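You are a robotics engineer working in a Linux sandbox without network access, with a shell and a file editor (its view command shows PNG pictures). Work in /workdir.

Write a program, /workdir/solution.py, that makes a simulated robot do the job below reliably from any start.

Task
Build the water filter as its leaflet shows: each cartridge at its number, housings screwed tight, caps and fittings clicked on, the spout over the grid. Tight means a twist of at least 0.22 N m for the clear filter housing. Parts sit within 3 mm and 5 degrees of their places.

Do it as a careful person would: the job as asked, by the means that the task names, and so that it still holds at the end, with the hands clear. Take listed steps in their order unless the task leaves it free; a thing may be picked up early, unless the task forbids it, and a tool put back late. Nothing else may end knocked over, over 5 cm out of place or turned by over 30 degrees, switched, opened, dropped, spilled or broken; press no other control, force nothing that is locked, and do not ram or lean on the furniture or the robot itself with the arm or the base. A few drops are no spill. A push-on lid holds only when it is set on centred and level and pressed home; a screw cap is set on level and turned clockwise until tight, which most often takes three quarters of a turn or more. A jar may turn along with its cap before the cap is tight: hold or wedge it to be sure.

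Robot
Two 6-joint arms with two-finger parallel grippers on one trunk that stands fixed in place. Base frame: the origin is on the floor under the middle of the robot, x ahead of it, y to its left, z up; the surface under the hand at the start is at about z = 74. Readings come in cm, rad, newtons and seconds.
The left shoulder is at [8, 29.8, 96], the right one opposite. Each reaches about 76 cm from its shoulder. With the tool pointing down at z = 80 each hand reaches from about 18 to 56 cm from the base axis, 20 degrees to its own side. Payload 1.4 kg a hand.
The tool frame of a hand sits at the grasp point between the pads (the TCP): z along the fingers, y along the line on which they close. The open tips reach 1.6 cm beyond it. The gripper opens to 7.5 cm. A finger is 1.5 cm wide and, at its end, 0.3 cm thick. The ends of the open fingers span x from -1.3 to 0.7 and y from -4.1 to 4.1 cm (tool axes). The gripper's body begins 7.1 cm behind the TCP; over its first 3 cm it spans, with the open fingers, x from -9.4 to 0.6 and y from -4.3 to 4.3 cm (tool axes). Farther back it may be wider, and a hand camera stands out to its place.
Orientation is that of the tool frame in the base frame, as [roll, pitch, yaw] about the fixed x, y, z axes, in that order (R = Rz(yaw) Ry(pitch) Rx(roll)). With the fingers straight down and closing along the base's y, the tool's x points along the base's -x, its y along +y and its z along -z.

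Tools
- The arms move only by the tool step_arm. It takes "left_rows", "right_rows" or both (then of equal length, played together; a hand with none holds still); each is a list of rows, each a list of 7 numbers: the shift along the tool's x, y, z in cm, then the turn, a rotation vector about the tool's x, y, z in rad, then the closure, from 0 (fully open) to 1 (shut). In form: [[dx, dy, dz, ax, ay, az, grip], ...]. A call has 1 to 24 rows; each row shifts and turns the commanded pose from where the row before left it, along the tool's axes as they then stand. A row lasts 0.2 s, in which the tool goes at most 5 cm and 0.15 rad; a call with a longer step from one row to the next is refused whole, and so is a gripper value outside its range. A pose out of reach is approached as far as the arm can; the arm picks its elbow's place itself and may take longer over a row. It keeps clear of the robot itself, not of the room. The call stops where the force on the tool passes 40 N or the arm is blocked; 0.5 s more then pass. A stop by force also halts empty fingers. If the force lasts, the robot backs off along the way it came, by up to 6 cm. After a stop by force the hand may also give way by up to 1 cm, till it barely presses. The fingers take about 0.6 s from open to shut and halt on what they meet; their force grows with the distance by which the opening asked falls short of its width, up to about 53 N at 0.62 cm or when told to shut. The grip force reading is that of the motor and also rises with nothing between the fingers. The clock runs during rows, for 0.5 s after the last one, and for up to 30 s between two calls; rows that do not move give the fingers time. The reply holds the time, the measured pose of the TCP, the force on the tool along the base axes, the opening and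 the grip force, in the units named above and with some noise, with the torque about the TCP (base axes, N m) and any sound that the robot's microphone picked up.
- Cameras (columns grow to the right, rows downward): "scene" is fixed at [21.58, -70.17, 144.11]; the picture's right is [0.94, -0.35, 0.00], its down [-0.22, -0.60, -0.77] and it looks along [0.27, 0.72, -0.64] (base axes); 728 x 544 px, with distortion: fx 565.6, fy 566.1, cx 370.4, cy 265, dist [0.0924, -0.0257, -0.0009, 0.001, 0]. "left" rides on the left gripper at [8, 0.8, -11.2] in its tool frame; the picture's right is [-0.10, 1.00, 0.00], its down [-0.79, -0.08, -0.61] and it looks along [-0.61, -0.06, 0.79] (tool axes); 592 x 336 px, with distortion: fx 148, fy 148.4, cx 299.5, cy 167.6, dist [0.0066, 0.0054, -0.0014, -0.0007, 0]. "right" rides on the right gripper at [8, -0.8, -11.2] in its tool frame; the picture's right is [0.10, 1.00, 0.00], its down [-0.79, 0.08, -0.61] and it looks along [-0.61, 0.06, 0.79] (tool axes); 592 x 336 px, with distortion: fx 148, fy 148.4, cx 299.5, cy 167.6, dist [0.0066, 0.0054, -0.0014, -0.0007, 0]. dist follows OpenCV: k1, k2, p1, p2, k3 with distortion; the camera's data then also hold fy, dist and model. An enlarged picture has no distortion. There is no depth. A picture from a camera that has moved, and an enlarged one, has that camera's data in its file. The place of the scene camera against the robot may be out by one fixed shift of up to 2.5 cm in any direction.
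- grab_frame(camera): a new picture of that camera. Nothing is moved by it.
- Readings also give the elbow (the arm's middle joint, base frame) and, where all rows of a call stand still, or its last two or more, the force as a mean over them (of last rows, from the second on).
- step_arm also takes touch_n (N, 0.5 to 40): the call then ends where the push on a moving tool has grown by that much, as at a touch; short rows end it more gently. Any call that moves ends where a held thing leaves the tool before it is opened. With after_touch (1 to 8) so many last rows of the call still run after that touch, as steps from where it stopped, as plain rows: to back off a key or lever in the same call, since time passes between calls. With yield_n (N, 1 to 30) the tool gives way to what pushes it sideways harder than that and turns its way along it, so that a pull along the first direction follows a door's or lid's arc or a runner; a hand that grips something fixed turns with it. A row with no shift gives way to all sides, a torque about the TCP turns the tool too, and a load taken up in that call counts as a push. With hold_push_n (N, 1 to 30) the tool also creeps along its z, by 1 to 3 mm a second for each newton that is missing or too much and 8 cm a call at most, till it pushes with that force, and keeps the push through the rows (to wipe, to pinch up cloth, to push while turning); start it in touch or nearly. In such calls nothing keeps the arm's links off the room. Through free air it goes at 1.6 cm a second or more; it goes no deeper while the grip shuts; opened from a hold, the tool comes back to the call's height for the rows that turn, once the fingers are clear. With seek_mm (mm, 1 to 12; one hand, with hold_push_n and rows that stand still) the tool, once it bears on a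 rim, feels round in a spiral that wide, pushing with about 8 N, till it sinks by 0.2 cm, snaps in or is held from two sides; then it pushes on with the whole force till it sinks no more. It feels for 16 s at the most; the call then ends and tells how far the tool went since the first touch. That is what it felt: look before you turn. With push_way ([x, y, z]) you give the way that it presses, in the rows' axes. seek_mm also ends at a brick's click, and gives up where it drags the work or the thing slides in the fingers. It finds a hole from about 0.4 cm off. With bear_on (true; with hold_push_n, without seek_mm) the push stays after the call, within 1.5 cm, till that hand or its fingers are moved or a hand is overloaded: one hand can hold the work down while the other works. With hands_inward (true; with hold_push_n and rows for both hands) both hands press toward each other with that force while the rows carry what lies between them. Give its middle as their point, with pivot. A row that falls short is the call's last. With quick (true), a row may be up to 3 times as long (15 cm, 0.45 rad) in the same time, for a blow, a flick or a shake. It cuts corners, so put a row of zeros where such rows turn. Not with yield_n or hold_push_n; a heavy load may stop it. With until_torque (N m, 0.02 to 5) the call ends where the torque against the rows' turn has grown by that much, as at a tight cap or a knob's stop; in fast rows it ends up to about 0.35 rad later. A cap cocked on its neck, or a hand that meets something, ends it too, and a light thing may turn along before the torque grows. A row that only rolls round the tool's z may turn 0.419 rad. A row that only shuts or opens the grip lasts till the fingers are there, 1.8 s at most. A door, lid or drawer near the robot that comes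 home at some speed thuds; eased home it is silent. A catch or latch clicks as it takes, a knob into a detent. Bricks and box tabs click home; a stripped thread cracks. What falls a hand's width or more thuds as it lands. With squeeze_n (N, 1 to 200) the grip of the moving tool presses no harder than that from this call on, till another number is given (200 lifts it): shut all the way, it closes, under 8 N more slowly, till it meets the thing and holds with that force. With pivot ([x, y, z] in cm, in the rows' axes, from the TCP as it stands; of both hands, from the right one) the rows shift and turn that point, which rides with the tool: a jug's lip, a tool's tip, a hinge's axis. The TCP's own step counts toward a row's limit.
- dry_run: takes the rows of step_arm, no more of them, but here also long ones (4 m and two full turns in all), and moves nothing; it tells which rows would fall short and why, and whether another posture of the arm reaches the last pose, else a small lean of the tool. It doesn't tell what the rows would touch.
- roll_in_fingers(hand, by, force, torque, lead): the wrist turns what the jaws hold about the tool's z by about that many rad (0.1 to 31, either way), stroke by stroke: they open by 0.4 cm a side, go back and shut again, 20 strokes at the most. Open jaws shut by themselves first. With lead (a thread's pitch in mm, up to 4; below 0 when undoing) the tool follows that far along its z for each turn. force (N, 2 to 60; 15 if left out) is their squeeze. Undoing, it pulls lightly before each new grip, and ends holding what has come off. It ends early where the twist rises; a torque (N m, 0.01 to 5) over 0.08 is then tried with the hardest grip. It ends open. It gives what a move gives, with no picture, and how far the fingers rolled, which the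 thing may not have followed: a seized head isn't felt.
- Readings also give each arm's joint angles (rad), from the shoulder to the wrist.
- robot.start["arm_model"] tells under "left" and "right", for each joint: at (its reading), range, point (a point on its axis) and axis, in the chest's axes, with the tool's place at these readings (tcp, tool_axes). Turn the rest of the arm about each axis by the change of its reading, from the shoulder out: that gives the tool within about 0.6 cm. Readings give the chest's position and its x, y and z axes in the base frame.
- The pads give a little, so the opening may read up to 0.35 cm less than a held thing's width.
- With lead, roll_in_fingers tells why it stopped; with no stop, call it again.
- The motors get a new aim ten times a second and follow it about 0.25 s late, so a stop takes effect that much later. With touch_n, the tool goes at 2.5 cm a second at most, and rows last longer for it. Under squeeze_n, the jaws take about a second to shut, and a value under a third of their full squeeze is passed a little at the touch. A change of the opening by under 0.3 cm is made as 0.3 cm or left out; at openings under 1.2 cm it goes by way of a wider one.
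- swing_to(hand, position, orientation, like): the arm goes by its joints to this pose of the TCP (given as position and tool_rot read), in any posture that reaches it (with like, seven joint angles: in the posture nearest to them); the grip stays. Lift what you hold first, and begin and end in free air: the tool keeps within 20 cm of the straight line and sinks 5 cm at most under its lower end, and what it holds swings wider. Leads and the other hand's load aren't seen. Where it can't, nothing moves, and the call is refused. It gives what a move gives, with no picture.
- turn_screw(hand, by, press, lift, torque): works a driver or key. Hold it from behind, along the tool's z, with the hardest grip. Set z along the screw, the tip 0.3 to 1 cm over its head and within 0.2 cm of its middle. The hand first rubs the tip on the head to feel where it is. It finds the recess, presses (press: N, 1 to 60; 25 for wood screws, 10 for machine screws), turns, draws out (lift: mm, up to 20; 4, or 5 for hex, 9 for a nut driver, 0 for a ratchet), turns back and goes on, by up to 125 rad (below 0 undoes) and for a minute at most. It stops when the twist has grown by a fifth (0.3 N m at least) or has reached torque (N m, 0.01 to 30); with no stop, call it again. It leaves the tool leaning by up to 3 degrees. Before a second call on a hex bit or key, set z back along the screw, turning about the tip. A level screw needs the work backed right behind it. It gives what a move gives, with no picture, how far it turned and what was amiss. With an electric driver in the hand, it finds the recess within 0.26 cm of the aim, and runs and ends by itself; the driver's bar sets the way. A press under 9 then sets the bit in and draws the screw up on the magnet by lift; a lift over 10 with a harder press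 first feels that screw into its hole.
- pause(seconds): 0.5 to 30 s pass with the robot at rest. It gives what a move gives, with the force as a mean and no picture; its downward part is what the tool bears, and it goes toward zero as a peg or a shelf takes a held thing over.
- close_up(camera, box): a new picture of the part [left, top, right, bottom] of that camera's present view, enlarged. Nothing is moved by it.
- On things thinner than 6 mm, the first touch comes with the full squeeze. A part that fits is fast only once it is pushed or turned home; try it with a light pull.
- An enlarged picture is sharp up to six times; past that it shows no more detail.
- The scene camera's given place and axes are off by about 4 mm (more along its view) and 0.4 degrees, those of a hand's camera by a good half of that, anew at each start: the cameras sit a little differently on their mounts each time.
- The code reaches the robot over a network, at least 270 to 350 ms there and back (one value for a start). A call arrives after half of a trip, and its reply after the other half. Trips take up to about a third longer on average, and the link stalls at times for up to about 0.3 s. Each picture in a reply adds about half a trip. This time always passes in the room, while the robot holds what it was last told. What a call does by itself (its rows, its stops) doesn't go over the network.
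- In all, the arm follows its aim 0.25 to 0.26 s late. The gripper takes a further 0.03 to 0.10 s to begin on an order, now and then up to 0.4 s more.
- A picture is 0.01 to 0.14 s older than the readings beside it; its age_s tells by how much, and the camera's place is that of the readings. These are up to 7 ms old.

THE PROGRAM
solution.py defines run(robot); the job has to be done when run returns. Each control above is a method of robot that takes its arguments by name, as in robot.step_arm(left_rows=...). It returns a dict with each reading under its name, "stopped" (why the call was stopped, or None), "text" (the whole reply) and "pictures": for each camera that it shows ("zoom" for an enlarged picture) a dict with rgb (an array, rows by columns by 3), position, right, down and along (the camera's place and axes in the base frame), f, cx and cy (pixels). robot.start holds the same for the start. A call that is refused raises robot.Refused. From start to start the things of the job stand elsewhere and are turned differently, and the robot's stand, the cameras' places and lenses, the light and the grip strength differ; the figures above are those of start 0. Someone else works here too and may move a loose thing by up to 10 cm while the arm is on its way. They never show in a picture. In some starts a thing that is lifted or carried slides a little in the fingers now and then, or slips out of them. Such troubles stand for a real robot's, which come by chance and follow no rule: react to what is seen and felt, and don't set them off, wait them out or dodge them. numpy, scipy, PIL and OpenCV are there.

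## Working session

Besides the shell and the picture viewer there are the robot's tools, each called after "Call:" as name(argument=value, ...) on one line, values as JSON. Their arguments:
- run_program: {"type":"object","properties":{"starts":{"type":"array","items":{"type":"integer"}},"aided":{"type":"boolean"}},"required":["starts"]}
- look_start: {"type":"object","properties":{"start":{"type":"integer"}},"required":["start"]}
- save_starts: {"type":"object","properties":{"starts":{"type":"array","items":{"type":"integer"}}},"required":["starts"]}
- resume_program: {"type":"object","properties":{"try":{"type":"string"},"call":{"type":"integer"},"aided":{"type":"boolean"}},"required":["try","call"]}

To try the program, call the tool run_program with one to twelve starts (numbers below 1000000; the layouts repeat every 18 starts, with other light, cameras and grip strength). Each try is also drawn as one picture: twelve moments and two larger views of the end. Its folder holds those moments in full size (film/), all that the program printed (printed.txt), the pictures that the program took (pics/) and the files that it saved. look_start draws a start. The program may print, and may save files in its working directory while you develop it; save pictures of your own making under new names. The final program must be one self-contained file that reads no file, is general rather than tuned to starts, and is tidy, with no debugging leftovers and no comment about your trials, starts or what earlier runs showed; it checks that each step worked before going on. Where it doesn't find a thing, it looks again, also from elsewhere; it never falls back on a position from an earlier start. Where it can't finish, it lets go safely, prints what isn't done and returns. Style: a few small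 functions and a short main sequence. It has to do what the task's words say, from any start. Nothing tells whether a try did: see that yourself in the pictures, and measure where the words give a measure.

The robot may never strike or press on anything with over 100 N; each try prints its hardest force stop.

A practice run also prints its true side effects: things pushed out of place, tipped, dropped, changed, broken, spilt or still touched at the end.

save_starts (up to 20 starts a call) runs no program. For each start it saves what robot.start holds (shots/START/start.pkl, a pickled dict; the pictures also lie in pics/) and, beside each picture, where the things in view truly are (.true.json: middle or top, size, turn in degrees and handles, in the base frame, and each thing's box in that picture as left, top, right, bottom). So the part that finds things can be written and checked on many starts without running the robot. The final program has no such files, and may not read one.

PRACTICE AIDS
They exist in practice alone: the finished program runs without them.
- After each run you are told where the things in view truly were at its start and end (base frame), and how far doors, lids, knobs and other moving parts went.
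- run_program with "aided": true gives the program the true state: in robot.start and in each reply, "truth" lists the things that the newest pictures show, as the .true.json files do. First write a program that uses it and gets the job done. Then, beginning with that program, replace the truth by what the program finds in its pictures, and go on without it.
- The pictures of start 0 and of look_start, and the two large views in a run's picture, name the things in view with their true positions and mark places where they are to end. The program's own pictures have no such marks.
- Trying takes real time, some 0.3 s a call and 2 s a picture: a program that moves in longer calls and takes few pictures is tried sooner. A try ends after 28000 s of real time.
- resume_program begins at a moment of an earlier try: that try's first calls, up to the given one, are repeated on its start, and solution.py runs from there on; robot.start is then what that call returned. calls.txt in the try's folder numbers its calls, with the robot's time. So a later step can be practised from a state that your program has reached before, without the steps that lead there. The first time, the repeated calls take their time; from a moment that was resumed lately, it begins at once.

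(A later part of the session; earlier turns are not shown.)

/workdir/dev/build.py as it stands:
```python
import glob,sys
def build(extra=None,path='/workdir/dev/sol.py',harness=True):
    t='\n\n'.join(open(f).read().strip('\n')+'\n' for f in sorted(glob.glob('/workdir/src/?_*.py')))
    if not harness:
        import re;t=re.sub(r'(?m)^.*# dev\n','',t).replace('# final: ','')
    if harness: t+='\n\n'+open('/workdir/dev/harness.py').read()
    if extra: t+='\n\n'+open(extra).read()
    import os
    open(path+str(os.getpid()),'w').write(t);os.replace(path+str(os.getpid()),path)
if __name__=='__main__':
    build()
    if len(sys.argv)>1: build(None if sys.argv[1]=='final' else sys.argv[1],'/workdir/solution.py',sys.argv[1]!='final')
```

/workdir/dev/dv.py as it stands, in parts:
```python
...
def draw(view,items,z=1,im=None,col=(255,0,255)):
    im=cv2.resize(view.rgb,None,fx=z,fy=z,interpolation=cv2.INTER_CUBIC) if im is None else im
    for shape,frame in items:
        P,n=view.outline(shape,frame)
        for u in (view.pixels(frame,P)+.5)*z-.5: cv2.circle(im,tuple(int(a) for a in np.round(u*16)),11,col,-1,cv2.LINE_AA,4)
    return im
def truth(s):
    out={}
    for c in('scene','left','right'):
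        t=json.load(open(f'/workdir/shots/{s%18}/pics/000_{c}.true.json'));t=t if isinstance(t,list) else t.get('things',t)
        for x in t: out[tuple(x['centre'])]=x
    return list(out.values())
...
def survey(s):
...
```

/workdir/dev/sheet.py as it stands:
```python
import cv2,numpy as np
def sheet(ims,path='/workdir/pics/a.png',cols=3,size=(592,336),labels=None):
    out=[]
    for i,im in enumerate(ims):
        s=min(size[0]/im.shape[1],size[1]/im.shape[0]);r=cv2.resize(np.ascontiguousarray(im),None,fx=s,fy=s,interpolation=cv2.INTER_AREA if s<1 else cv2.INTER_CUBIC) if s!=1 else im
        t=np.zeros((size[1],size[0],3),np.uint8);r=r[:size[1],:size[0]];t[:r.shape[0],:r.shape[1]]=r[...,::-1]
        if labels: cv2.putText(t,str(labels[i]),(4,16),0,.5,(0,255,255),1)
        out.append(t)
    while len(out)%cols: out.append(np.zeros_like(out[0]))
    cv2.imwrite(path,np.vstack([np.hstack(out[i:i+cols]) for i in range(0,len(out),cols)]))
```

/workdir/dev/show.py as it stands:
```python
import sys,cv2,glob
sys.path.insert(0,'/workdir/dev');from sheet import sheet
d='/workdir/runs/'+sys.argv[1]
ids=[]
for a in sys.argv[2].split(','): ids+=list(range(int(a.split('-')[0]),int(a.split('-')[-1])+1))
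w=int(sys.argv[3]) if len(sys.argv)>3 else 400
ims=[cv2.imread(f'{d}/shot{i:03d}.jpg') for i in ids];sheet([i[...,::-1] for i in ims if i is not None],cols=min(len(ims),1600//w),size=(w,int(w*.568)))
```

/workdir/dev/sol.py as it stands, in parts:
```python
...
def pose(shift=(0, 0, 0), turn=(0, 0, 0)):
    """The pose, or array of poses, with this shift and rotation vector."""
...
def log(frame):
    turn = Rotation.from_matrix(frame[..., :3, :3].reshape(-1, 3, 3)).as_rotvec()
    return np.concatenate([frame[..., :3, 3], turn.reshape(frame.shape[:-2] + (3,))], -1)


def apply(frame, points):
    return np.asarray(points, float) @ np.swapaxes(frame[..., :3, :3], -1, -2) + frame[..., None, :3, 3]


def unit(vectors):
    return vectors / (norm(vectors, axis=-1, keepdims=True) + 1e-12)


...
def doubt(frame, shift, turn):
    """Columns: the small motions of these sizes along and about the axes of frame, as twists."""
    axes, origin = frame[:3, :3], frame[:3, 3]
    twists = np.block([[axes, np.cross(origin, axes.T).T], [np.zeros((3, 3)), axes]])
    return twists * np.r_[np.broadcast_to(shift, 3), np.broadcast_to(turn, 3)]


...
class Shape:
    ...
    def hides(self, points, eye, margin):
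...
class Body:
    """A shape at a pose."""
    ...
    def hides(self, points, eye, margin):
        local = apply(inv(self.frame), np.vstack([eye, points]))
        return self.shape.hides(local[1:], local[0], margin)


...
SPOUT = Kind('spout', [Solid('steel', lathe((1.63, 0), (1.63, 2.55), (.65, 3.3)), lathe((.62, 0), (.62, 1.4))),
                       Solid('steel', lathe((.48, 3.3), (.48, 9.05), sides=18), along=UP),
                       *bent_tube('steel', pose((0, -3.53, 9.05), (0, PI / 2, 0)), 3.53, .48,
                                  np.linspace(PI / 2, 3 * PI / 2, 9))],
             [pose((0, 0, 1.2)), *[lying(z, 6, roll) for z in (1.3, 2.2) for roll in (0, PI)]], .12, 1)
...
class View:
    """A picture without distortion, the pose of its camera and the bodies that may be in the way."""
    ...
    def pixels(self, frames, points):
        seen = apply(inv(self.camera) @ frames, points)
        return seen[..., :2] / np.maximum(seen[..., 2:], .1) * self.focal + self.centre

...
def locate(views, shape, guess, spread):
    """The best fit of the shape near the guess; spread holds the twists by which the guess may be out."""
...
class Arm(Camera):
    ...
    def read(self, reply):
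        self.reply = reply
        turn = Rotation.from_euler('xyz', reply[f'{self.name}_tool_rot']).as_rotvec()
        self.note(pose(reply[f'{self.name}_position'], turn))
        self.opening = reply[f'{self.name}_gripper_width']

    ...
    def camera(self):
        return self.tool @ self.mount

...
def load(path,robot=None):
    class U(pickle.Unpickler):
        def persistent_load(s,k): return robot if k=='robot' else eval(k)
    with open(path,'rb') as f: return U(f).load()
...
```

```bash
cd /workdir/runs; for s in 15 4; do echo "--- $s"; grep -v "^   wall\|base by\|stock" 030_start$s/trace.txt | cut -c1-130 | awk '/== 4 spout 0/{f=1} f' | head -70; done
```

```text
--- 15
== 4 spout 0 c 469 t 903.3
  inspect #275 spout sup 0.66 n 188 ov 0.61 d [ 4.3  2.8 -3.2] mm tilt 4.3
  plan right 16.69 1.69 station lean 2.0 1.0
  part #277 spout sup 0.59 n 125 d [-3.1 -0.9  1.7] mm tilt 2.7
   at [0.42 0.85 0.82] 
   grasp 3.33 3.26
  part #278 spout sup 0.69 n 94 d [-1.2  0.5  6.1] mm tilt 2.2
  inspect #279 spout sup 0.74 n 192 ov 0.62 d [-0.3 -1.6 -4.4] mm tilt 0.4
  plan right 18.08 3.15 station lean 0.0 1.0
  part #281 spout sup 0.59 n 126 d [-0.5  1.5  1.2] mm tilt 0.8
   at [ 0.7  -0.04  0.24] 
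   grasp 3.33 3.26
  part #282 spout sup 0.67 n 98 d [-1.2 -1.2 10.4] mm tilt 5.5
  inspect #283 spout sup 0.31 n 38 ov 0.37 d [-131.4   33.    -8.6] mm tilt 175.2
  inspect #285 spout sup 0.31 n 58 ov 0.29 d [ 71.1 -35.8   9.4] mm tilt 153.3
  plan right 5.34 2.61  lean 34.0 70.0
  part #287 spout sup 0.26 n 53 d [ 2.4 -6.9 -6. ] mm tilt 15.2
!! SETBACK it is not seen where it should be c 510
  find base #288  sup 0.63 n 1368 d [ 1.4 14.  -4.6] mm tilt 0.3
== 4 spout 1 c 515 t 1041.6
  inspect #289 spout sup 0.40 n 60 ov 0.19 d [42.6 35.4 35.4] mm tilt 97.2
  inspect #291 spout sup 0.34 n 61 ov 0.15 d [ 4.4 14.6 29.8] mm tilt 69.6
  inspect #293 spout sup 0.48 n 95 ov 0.23 d [ 52.8 -82.1 -45.4] mm tilt 86.8
  inspect #295 spout sup 0.51 n 102 ov 0.25 d [  34.9 -100.7    3.1] mm tilt 98.8
  inspect #297 spout sup 0.40 n 75 ov 0.10 d [-2.2 57.9 52.7] mm tilt 72.7
!! SETBACK it is not found c 656
  find base #299  sup 0.63 n 1385 d [ 1.6 12.1 -3.7] mm tilt 0.3
== 4 spout 2 c 661 t 1425.0
  inspect #300 spout sup 0.49 n 68 ov 0.17 d [-38.3 -22.3  33.8] mm tilt 101.4
  inspect #302 spout sup 0.50 n 119 ov 0.20 d [  6.1 -72.9 -71.2] mm tilt 89.5
  inspect #304 spout sup 0.40 n 65 ov 0.17 d [25.  -6.9 15.8] mm tilt 22.9
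  inspect #306 spout sup 0.48 n 71 ov 0.23 d [-49.2 -45.8  51. ] mm tilt 92.5
!! SETBACK it is not found c 802
  find base #308  sup 0.64 n 1388 d [ 1.5 11.7 -2.6] mm tilt 0.3
== 4 spout 3 c 807 t 1807.6
  inspect #309 spout sup 0.48 n 91 ov 0.24 d [63.2 13.3 26. ] mm tilt 97.2
  inspect #311 spout sup 0.48 n 106 ov 0.27 d [ 19.3 -54.8  11.5] mm tilt 132.3
  inspect #313 spout sup 0.56 n 106 ov 0.19 d [78.6 51.4 26.3] mm tilt 84.9
  inspect #315 spout sup 0.53 n 104 ov 0.15 d [ -5.6 -94.    1.9] mm tilt 100.5
  inspect #317 spout sup 0.39 n 83 ov 0.13 d [-40.4 -21.6  14.3] mm tilt 14.7
!! SETBACK it is not found c 950
  find base #319  sup 0.63 n 1385 d [ 1.3 10.9 -2.4] mm tilt 0.3
== 4 spout 4 c 955 t 2191.7
  inspect #320 spout sup 0.49 n 82 ov 0.15 d [-22.7  32.3  35.7] mm tilt 82.3
  inspect #322 spout sup 0.52 n 94 ov 0.20 d [ 56.3 -81.2 -64.7] mm tilt 91.1
  inspect #324 spout sup 0.39 n 61 ov 0.24 d [ 9.9 20.8 31.2] mm tilt 66.0
  inspect #326 spout sup 0.31 n 54 ov 0.12 d [ 27.7 -22.9 -14.6] mm tilt 12.3
!! SETBACK it is not found c 1096
  find base #328  sup 0.64 n 1391 d [ 1.5 11.7 -3. ] mm tilt 0.3
== 4 spout 5 c 1101 t 2574.2
  inspect #329 spout sup 0.58 n 127 ov 0.27 d [-43.1 -52.8 -40.3] mm tilt 92.0
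  inspect #331 spout sup 0.46 n 80 ov 0.21 d [13.2 58.4 63.7] mm tilt 86.9
  inspect #333 spout sup 0.32 n 34 ov 0.26 d [  7.4 -54.4 -58.4] mm tilt 77.1
  inspect #335 spout sup 0.45 n 49 ov 0.26 d [  0.5 -34.   53.9] mm tilt 74.9
!! SETBACK there is no way to hold it c 1149
  find base #337  sup 0.64 n 1391 d [ 1.3 11.7 -2.7] mm tilt 0.3
== 4 spout 6 c 1155 t 2736.3
!! SETBACK there is no way to hold it c 1155
  find base #338  sup 0.63 n 1383 d [ 1.1 11.2 -2.2] mm tilt 0.3
--- 4
== 4 spout 0 c 475 t 991.6
  inspect #275 spout sup 0.71 n 141 ov 0.61 d [-1.8  0.9 -2.2] mm tilt 3.3
  plan right 13.59 2.17 station lean 5.0 15.0
  part #277 spout sup 0.59 n 123 d [0.2 2.3 6.2] mm tilt 2.9
   at [-0.18 -1.58  0.41] 
   grasp 3.22 3.26
  part #278 spout sup 0.60 n 86 d [-1.7 -1.7  3.3] mm tilt 4.6
  inspect #279 spout sup 0.66 n 163 ov 0.47 d [ -7.1  -0.1 -12. ] mm tilt 7.7
  plan right 11.27 2.49 station lean 36.0 63.0
  part #281 spout sup 0.67 n 84 d [5.3 9.  7. ] mm tilt 4.3
   at [ 0.89  0.92 -0.46] 
   grasp 0.0 0.96
!! SETBACK the fingers did not close on it c 507
  find base #282  sup 0.75 n 1689 d [ 2.1  1.8 -0.8] mm tilt 0.9
== 4 spout 1 c 512 t 1101.8
  inspect #283 spout sup 0.66 n 150 ov 0.53 d [-2.  -6.5 -7.7] mm tilt 5.4
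  plan right 12.49 1.45 station lean 9.0 1.0
  part #285 spout sup 0.61 n 130 d [ 0.1 -1.2  4.8] mm tilt 1.8
   at [ 0.71 -0.23 -0.32] 
   grasp 3.28 3.26
  part #286 spout sup 0.67 n 96 d [ 1.4  0.1 -3.1] mm tilt 1.2
  inspect #287 spout sup 0.63 n 152 ov 0.43 d [-5.6 -4.7 -4.9] mm tilt 1.7
  plan left 7.21 4.29  lean 61.0 42.0
  part #289 spout sup 0.70 n 124 d [ 0.1 -6.5 -4.5] mm tilt 1.7
   at [-0.84  0.68  0.53] 
   grasp 0.87 0.96
  part #290 spout sup 0.70 n 96 d [ -5.  -12.    2.9] mm tilt 5.4
!! SETBACK there is no way to hold it c 542
  find base #291  sup 0.75 n 1688 d [ 1.9  1.3 -0.6] mm tilt 0.9
== 4 spout 2 c 552 t 1194.3
  inspect #292 spout sup 0.29 n 49 ov 0.21 d [ 4.3 50.  49.1] mm tilt 94.5
  inspect #294 spout sup 0.20 n 40 ov 0.21 d [134.3  -9.5  15. ] mm tilt 94.0
  inspect #296 spout sup 0.24 n 54 ov 0.20 d [67.8 -1.9 33.6] mm tilt 96.3
  inspect #298 spout sup 0.18 n 19 ov 0.33 d [-5.3 47.8 52.5] mm tilt 90.6
!! SETBACK it is not found c 687
  find base #300  sup 0.75 n 1689 d [ 1.9  1.3 -0.7] mm tilt 0.9
== 4 spout 3 c 691 t 1566.0
  inspect #301 spout sup 0.50 n 106 ov 0.32 d [ 10.1 -53.7 -67.8] mm tilt 90.9
  inspect #303 spout sup 0.38 n 46 ov 0.28 d [ 1.8 40.8 68.2] mm tilt 83.8
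!! SETBACK there is no way to hold it c 699
  find base #305  sup 0.75 n 1689 d [ 1.8  1.3 -0.6] mm tilt 0.9
== 4 spout 4 c 704 t 1615.8
!! SETBACK there is no way to hold it c 704
  find base #306  sup 0.75 n 1689 d [ 2.   1.5 -0.7] mm tilt 0.9
== 4 spout 5 c 709 t 1636.0
!! SETBACK there is no way to hold it c 709
  find base #307  sup 0.75 n 1690 d [ 2.1  1.2 -0.6] mm tilt 0.9
== 4 spout 6 c 714 t 1655.0
!! SETBACK there is no way to hold it c 714
  find base #308  sup 0.75 n 1689 d [ 2.1  1.4 -0.7] mm tilt 0.9
```

```bash
cd /workdir/dev; cat > /tmp/t1.py <<'E'
exec(open('/workdir/dev/dv.py').read())
for s in range(18):
    for x in truth(s):
        if 'spout' in x['name']: print(s,{k:(np.round(v,1).tolist() if k in('centre','size') else v) for k,v in x.items() if k not in('box','name')})
E
python /tmp/t1.py; python show.py 030_start4 275-290 400
```

```text
0 {'centre': [49.6, -23.6, 76.1], 'size': [9.2, 3.3, 13.1], 'yaw': -57.0, 'tilt': 94, 'foot_top_z': [73.8, 78.4]}
1 {'centre': [40.4, -26.6, 75.2], 'size': [9.2, 3.3, 13.1], 'yaw': -133.0, 'tilt': 90, 'foot_top_z': [72.8, 77.6]}
2 {'centre': [47.1, -11.3, 75.9], 'size': [9.2, 3.3, 13.1], 'yaw': -110.0, 'tilt': 104, 'foot_top_z': [72.8, 79.1]}
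3 {'centre': [36.8, -4.8, 75.4], 'size': [9.2, 3.3, 13.1], 'yaw': 69.0, 'tilt': 90, 'foot_top_z': [73.3, 77.6]}
4 {'centre': [40.6, -15.5, 75.2], 'size': [9.2, 3.3, 13.1], 'yaw': 22.0, 'tilt': 90, 'foot_top_z': [72.8, 77.6]}
5 {'centre': [37.7, -21.0, 75.7], 'size': [9.2, 3.3, 13.1], 'yaw': -17.0, 'tilt': 99, 'foot_top_z': [72.0, 79.4]}
6 {'centre': [38.2, -6.0, 75.7], 'size': [9.2, 3.3, 13.1], 'yaw': 41.0, 'tilt': 90, 'foot_top_z': [74.0, 77.4]}
7 {'centre': [42.6, -17.4, 81.7], 'size': [9.2, 3.3, 13.1], 'yaw': -107.0, 'tilt': 0, 'foot_top_z': [75.2, 88.3]}
8 {'centre': [48.1, -15.7, 76.1], 'size': [9.2, 3.3, 13.1], 'yaw': -153.0, 'tilt': 93, 'foot_top_z': [74.0, 78.1]}
9 {'centre': [38.4, -21.8, 75.9], 'size': [9.2, 3.3, 13.1], 'yaw': -136.0, 'tilt': 86, 'foot_top_z': [72.2, 79.6]}
10 {'centre': [45.7, -21.9, 75.5], 'size': [9.2, 3.3, 13.1], 'yaw': 101.0, 'tilt': 92, 'foot_top_z': [73.6, 77.4]}
11 {'centre': [43.6, -20.8, 75.7], 'size': [9.2, 3.3, 13.1], 'yaw': -25.0, 'tilt': 89, 'foot_top_z': [73.8, 77.5]}
12 {'centre': [50.2, -18.8, 76.1], 'size': [9.2, 3.3, 13.1], 'yaw': 150.0, 'tilt': 100, 'foot_top_z': [71.8, 80.5]}
13 {'centre': [46.1, -14.4, 75.2], 'size': [9.2, 3.3, 13.1], 'yaw': 62.0, 'tilt': 89, 'foot_top_z': [72.7, 77.8]}
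14 {'centre': [46.8, -22.0, 75.5], 'size': [9.2, 3.3, 13.1], 'yaw': 77.0, 'tilt': 92, 'foot_top_z': [73.6, 77.4]}
15 {'centre': [48.3, -21.1, 75.7], 'size': [9.2, 3.3, 13.1], 'yaw': 96.0, 'tilt': 89, 'foot_top_z': [73.9, 77.5]}
16 {'centre': [47.2, -21.2, 75.2], 'size': [9.2, 3.3, 13.1], 'yaw': -11.0, 'tilt': 97, 'foot_top_z': [72.8, 77.6]}
17 {'centre': [34.1, -38.9, 75.8], 'size': [9.2, 3.3, 13.1], 'yaw': -113.0, 'tilt': 103, 'foot_top_z': [72.6, 79.1]}
```

View /workdir/pics/a.png

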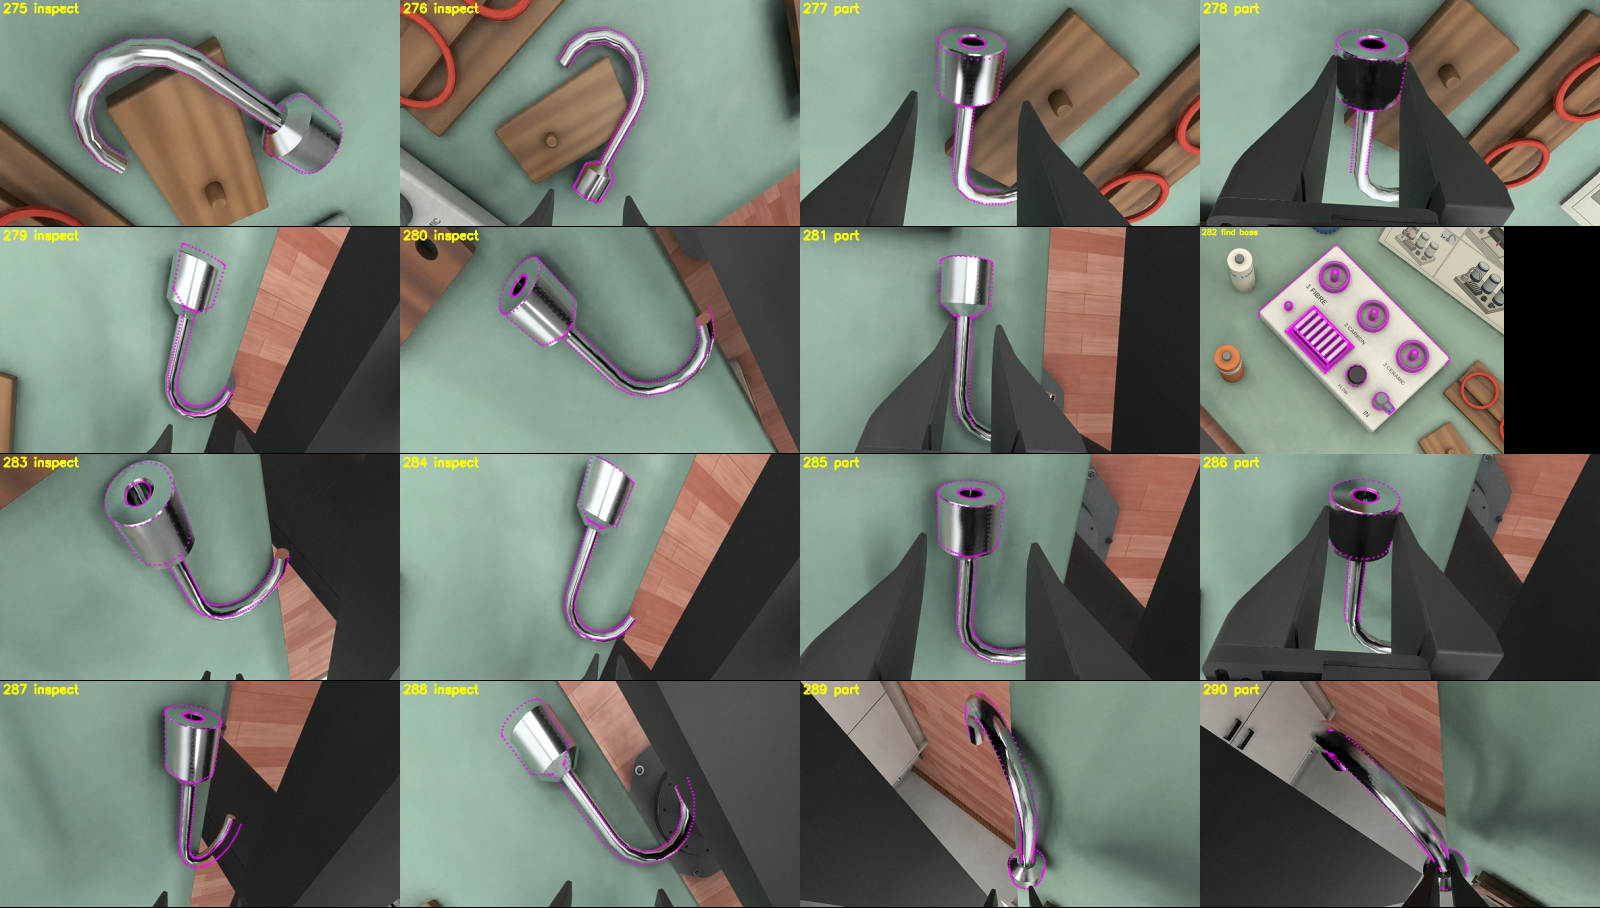

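```bash
cd /workdir/dev; cat > /tmp/t2.py <<'E'
exec(open('/workdir/dev/dv.py').read())
ims=[]
for s in (7,0,2,9,12,16,17,10):
    S=survey(s);x=[x for x in truth(s) if 'spout' in x['name']][0];c=np.array(x['centre'])
    vs=sorted(S['views'],key=lambda v:norm((v.pixels(np.eye(4),[c])[0]-v.size/2)/v.size))[:2]
    for v in vs:
        u=v.pixels(np.eye(4),[c])[0];ims.append(cv2.warpAffine(v.rgb,np.array([[2,0,200-2*u[0]],[0,2,150-2*u[1]]]),(400,300),flags=cv2.INTER_CUBIC))
sheet(ims,cols=4,size=(400,300))
E
python /tmp/t2.py
```

```text
(no output)
```

View /workdir/pics/a.png

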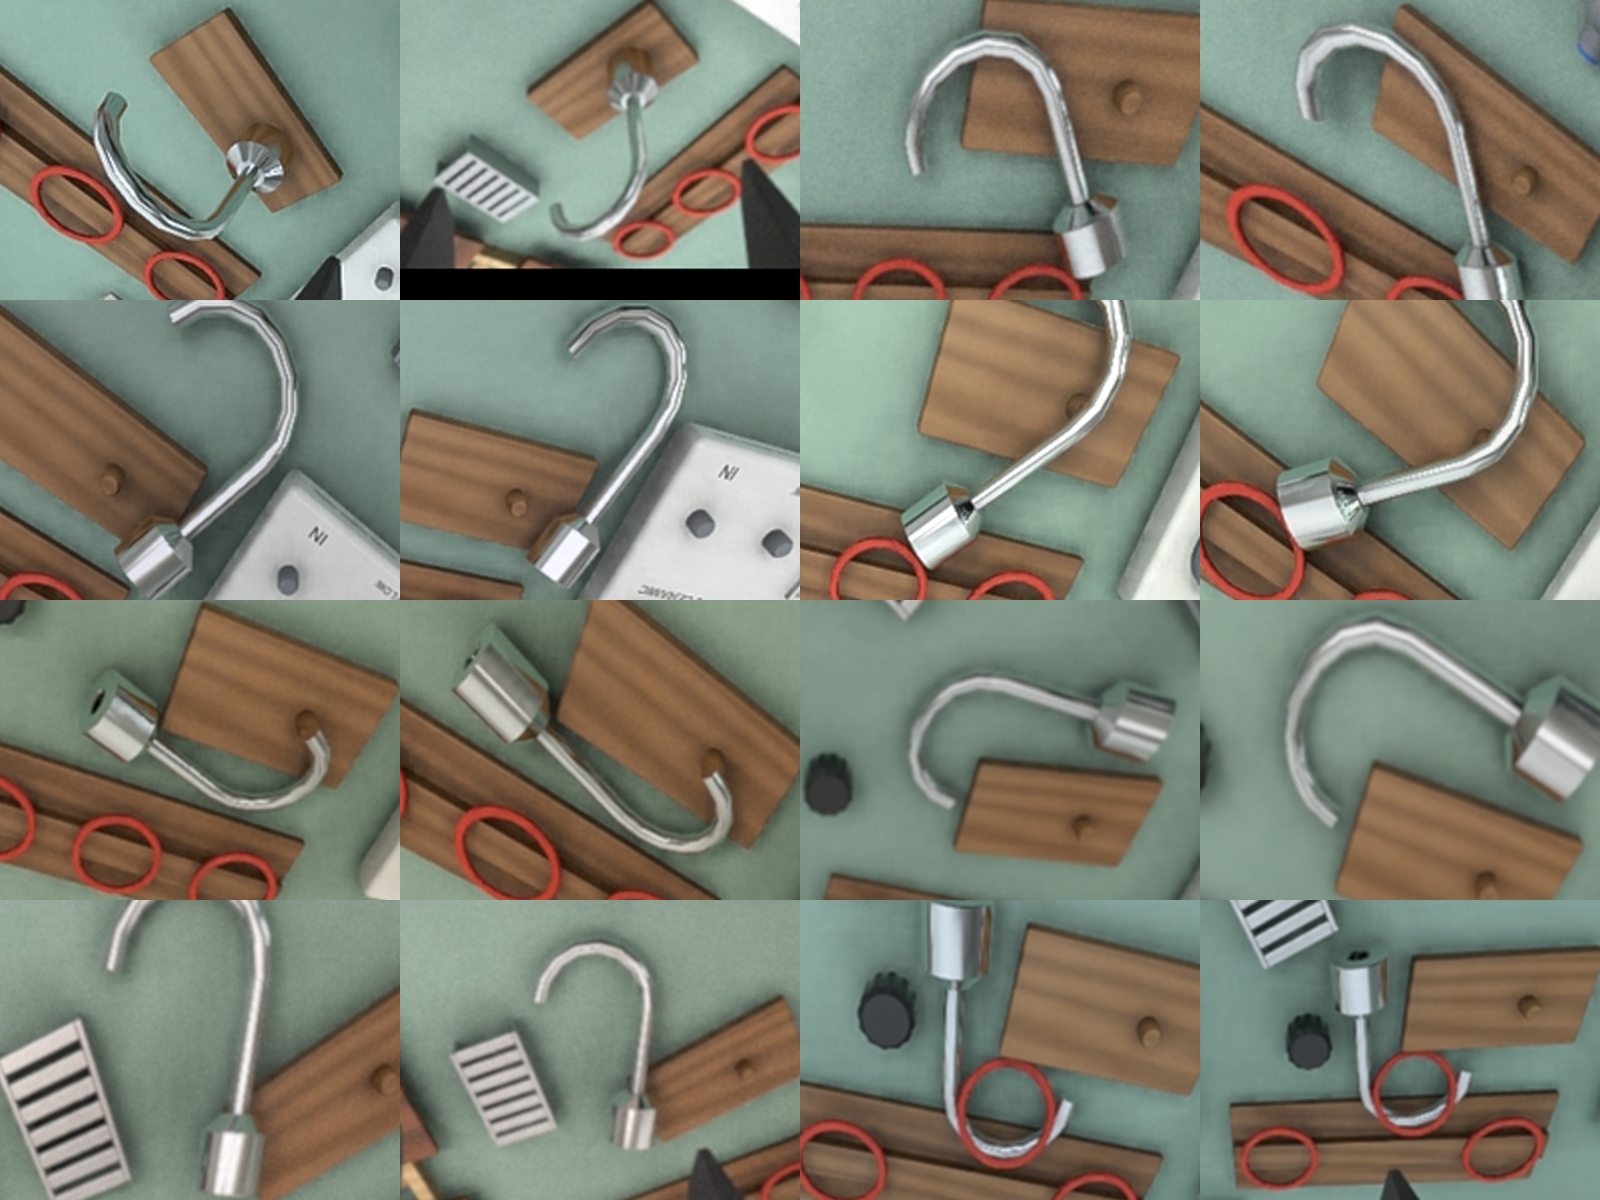

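```bash
cd /workdir/dev; cat geo.py | head -40; cat > /tmp/t3.py <<'E'
exec(open('/workdir/dev/dv.py').read())
ims=[]
for d,i,k in (('030_start4',275,0),('030_start4',283,0),('030_start4',279,1),('030_start15',275,0),('030_start15',279,0),('030_start15',279,1)):
    tag,vs,shape,guess,frame=load(f'/workdir/runs/{d}/fit{i:03d}.pkl');v=vs[k];v.blockers=v.blockers[:3]
    f=locate([v],SPOUT,frame,doubt(inv(frame)@pose(Body(SPOUT,frame).middle),.4,.06));print(d,i,f.support,f.found,log(inv(frame)@f.frame))
    ims.append(draw(v,[(SPOUT,f.frame)],1.35))
sheet(ims,cols=2,size=(800,452))
E
python /tmp/t3.py
```

```text
exec(open('/workdir/dev/dv.py').read())
import eng0
SIDE={'left':1,'right':-1}
CAL=pickle.load(open('/workdir/dev/cal2.pkl','rb'))
def tube(centre,bend,r,angles):
    cuts=apply(centre@spin('z',angles),apply(pose((bend,0,0),(PI/2,0,0)),lathe((r,0),sides=12)))
    return [(np.vstack([a,b]),None,unit(b.mean(0)-a.mean(0))) for a,b in zip(cuts,cuts[1:])]
M={}
M['cap']=(dict(r=1.5,h=1.4,h1=1.2,r2=1.3),['r'],lambda g:[(lathe((g['r'],0),(g['r'],g['h1']),(g['r2'],g['h'])),)])
M['knob']=(dict(r=1.47,h=2.4,h1=2.1,r2=1.1),['h'],lambda g:[(lathe((g['r'],0),(g['r'],g['h1']),(g['r2'],g['h'])),)])
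M['cartridge']=(dict(r=1.87,h=9.4,h1=9.3,r2=1.8,nr=.6,n1=10.05,n2=.45,H=10.3),['H'],lambda g:[(lathe((g['r'],0),(g['r'],g['h1']),(g['r2'],g['h'])),),(lathe((g['nr'],g['h']),(g['nr'],g['n1']),(g['n2'],g['H']),sides=24),)])
M['elbow']=(dict(r=1.1,h1=2.7,r2=.75,h=3.1,b=.65,pz=2.1,pr=.6,pl=2.1,tr=.52,tl=2.4),['r'],lambda g:[(lathe((g['r'],0),(g['r'],g['h1']),(g['r2'],g['h'])),lathe((g['b'],0),(g['b'],1.4))),
   (apply(pose((0,0,g['pz']),(0,PI/2,0)),lathe((g['pr'],.5),(g['pr'],g['pl']),sides=24)),),(apply(pose((0,0,g['pz']),(0,PI/2,0)),lathe((g['tr'],g['pl']),(g['tr'],g['tl']),sides=24)),)])
M['dish']=(dict(l=8.5,w=5.5,h=1.6,t=.25,f=.2),['l'],lambda g:[(block(g['l'],g['w'],0,g['h']),block(g['l']-2*g['t'],g['w']-2*g['t'],g['f'],g['h']))])
M['grid']=(dict(l=7.7,w=4.7,h=2.3,t=.25,sw=.6,sp=1.18,st=.2,sh=2.3),['l'],lambda g:[(block(g['l'],g['t'],0,g['h'],(0,k*(g['w']-g['t'])/2,0)),) for k in(-1,1)]+[(block(g['sw'],g['w']-2*g['t'],g['sh']-g['st'],g['sh'],(k*g['sp'],0,0)),) for k in range(-3,4)])
M['ring']=(dict(R=2.95,i=2.45,h=.5,h1=.35,R2=2.8),['R'],lambda g:[(lathe((g['R'],0),(g['R'],g['h1']),(g['R2'],g['h'])),lathe((g['i'],0),(g['i'],g['h'])))])
M['housing']=(dict(r=2.9,a=1.8,i=2.45,t=2.75,b0=9.1,b1=10.7,r2=2.9,d=2.0,d1=11.,H=11.6),['H'],lambda g:[(lathe((g['r'],0),(g['r'],g['a'])),lathe((g['i'],0),(g['i'],g['a']))),(lathe((g['r2'],g['b0']),(g['r2'],g['b1'])),lathe((g['t'],g['b0']),(g['t'],g['b1']))),
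   (lathe((g['t'],g['a']),(g['t'],g['d1']),(g['d'],g['H'])),None,None,'clear')])
M['spout']=(dict(r=1.62,h=2.45,c=.7,ch=3.25,s=.48,z=9.,R=3.55,e=1.,b=.7),['r'],lambda g:[(lathe((g['r'],0),(g['r'],g['h']),(g['c'],g['ch'])),lathe((g['b'],0),(g['b'],1.4))),(lathe((g['s'],g['ch']),(g['s'],g['z']),sides=12),None,UP)]+tube(pose((g['R'],0,g['z']),(PI/2,0,0)),g['R'],g['s'],PI-np.linspace(0,PI,9))+[(lathe((g['s'],g['z']-g['e']),(g['s'],g['z']),sides=12,at=(2*g['R'],0,0)),None,UP)])
def shape(spec):
    out=[]
    for s in spec:
        x=Solid('clear' if len(s)>3 else 'grey',s[0],s[1] if len(s)>1 else None)
        if len(s)>2 and s[2] is not None: x.edges=x.edges[abs(x.edges[:,1]@s[2])>.9]
        out.append(x)
    return Shape(*out)
def old(spec):
    out=[]
    for s in spec:
        x=eng0.Solid(s[0],s[1] if len(s)>1 else None,True if len(s)<3 or s[2] is None else (lambda E:abs(E[:,1]@s[2])>.9))
        if len(s)>3: x.planes=np.array([[0,0,1,1e3]])
        out.append(x)
    return out
def views(name,runs):
    for run,s in runs:
        L=pickle.load(open(f'/workdir/runs/{run}_start{s}/log.pkl','rb'))
        for i,v in enumerate(L['views']):
            if v['hand'] in SIDE and name in v['name']:
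                h=v['hand'];q=inverse(SIDE[h],toolof(v['r'],h));T=forward(SIDE[h],q+sag(SIDE[h],q)+CAL[s][h][0])
                yield s,i,v,View(v['zoom'],T@CAL[s][h][1],[Body(FINGERS[k],T@pose((0,k*3.75,0))) for k in(-1,1)]+[Body(PALM,T)])
030_start4 275 0.7573340849719996 141.62147388976393 [-0.001 -0.    -0.001  0.    -0.001  0.   ]
030_start4 283 0.6414176949557907 151.3745760095666 [-0.01   0.003  0.007  0.001  0.001 -0.   ]
030_start4 279 0.6495051756648577 163.02579909187926 [ 0.038 -0.009 -0.016  0.     0.001 -0.002]
030_start15 275 0.6165958150750339 122.0859713848567 [-2.113 -0.322  0.375  0.008  0.116  0.041]
030_start15 279 0.7697094222536232 194.73648383016666 [-2.231 -0.35   0.515 -0.021  0.129  0.028]
030_start15 279 0.6554105852761161 125.18342178773817 [ 0.412 -0.2   -0.112  0.01  -0.091  0.159]
```

View /workdir/pics/a.png

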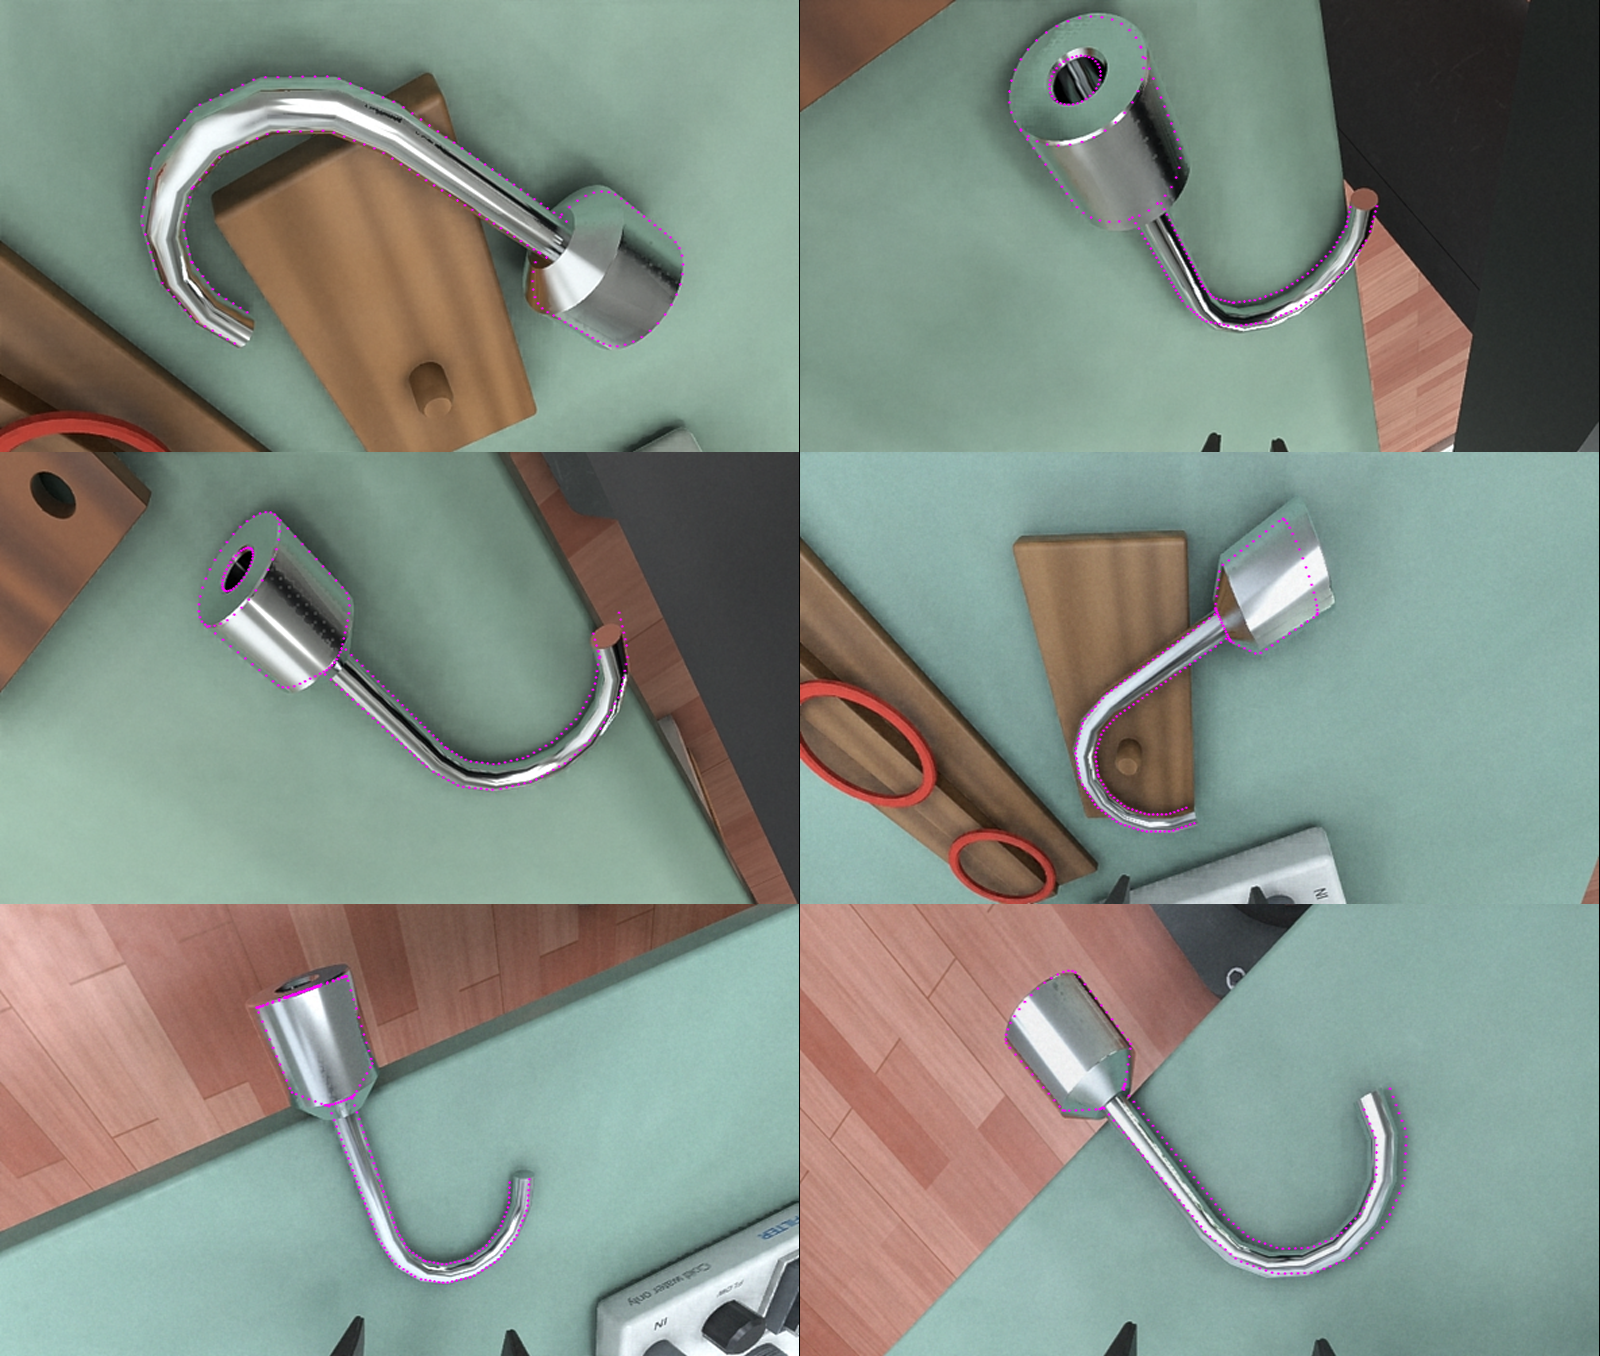

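```bash
cd /workdir/dev; cat > /tmp/t4.py <<'E'
exec(open('/workdir/dev/dv.py').read())
import sol
MODE=[1]
def outline(self, shape, frame):
    eye = self.camera[:3, 3];le=apply(inv(frame), [eye])[0];up=frame[2,:3]
    points, ways, one, two = shape.edges.transpose(1, 0, 2)
    v=unit(le-points)
    facing = (v * one).sum(1), (v * two).sum(1)
    shows = (facing[0] * facing[1] < 0) | (((one * two).sum(1) < .6) & (facing[0] > 0))
    if MODE[0] and shape is SPOUT:
        g=[2*f*(n@up)-v@up+.03 for f,n in zip(facing,(one,two))]
        shows|=(g[0]*g[1]<0)&(facing[0]>0)
    points,ways=points[shows],ways[shows]
    at = self.pixels(frame, points)
    shown = ((at > 3) & (at < self.size - 4)).all(1)
    for body, margin in [(Body(shape, frame), -.03), *((body, .07) for body in self.blockers)]:
        shown[shown] = ~body.hides(apply(frame, points[shown]), eye, margin)
    ways = unit(self.pixels(frame, points + .01 * ways) - at)
    return points[shown], (ways[:, ::-1] * (1, -1))[shown]
View.outline=outline
ims=[]
for d,i in (('030_start4',275),('030_start4',279),('030_start4',283),('030_start4',287),('030_start15',275),('030_start15',279)):
    tag,vs,shape,guess,frame=load(f'/workdir/runs/{d}/fit{i:03d}.pkl')
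    for m in (0,1):
        MODE[0]=m;out=[]
        for v in vs:
            v.blockers=v.blockers[:3];f=frame
            for _ in range(2): F=locate([v],SPOUT,f,doubt(inv(frame)@pose(Body(SPOUT,frame).middle),.5,.06));f=F.frame
            out+=[round(F.support,2),apply(f,[(0,0,1.3)])[0].round(1),np.degrees(np.arcsin(f[2,1:3])).round()]
            if m: ims.append(draw(v,[(SPOUT,f)],1.35))
        print(d[4:],i,m,*out)
sheet(ims,cols=3,size=(533,301))
E
python /tmp/t4.py
```

```text
start4 275 0 0.76 [ 36.7 -11.2  75.4] [10. -0.] 0.67 [ 37.3 -11.   76.3] [23. -5.]
start4 275 1 0.63 [ 36.7 -11.2  75.4] [10. -0.] 0.61 [ 37.  -11.   75.6] [ 2. -7.]
start4 279 0 0.69 [ 26.9 -28.1  77.1] [  4. -11.] 0.65 [ 26.1 -28.7  76.2] [ 8. -8.]
start4 279 1 0.64 [ 26.2 -28.   74.3] [ 2. -3.] 0.62 [ 26.1 -28.7  76.2] [ 7. -8.]
start4 283 0 0.64 [ 26.5 -28.4  75.6] [-4. -9.] 0.68 [ 27.1 -28.   76.8] [  3. -11.]
start4 283 1 0.64 [ 26.5 -28.5  75.7] [-4. -9.] 0.64 [ 26.5 -28.1  75. ] [-2. -8.]
start4 287 0 0.73 [ 22.8 -20.9  76.2] [24. -2.] 0.73 [ 22.4 -20.5  76.1] [23. -4.]
start4 287 1 0.6 [ 22.6 -20.8  75.7] [25. -1.] 0.57 [ 22.7 -20.5  74.8] [19.  0.]
start15 275 0 0.65 [ 44.9 -22.8  73. ] [2. 7.] 0.75 [ 44.6 -23.4  75.8] [ 2. -2.]
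start15 275 1 0.61 [ 44.7 -23.7  75. ] [4. 1.] 0.72 [ 44.6 -23.4  75.8] [ 1. -3.]
start15 279 0 0.76 [ 27.3 -22.8  74.6] [ 0. -1.] 0.71 [ 27.1 -22.6  74.8] [-15.  -4.]
start15 279 1 0.63 [ 27.3 -22.8  74.6] [-0. -1.] 0.58 [ 27.3 -22.4  75.3] [15. -6.]
```

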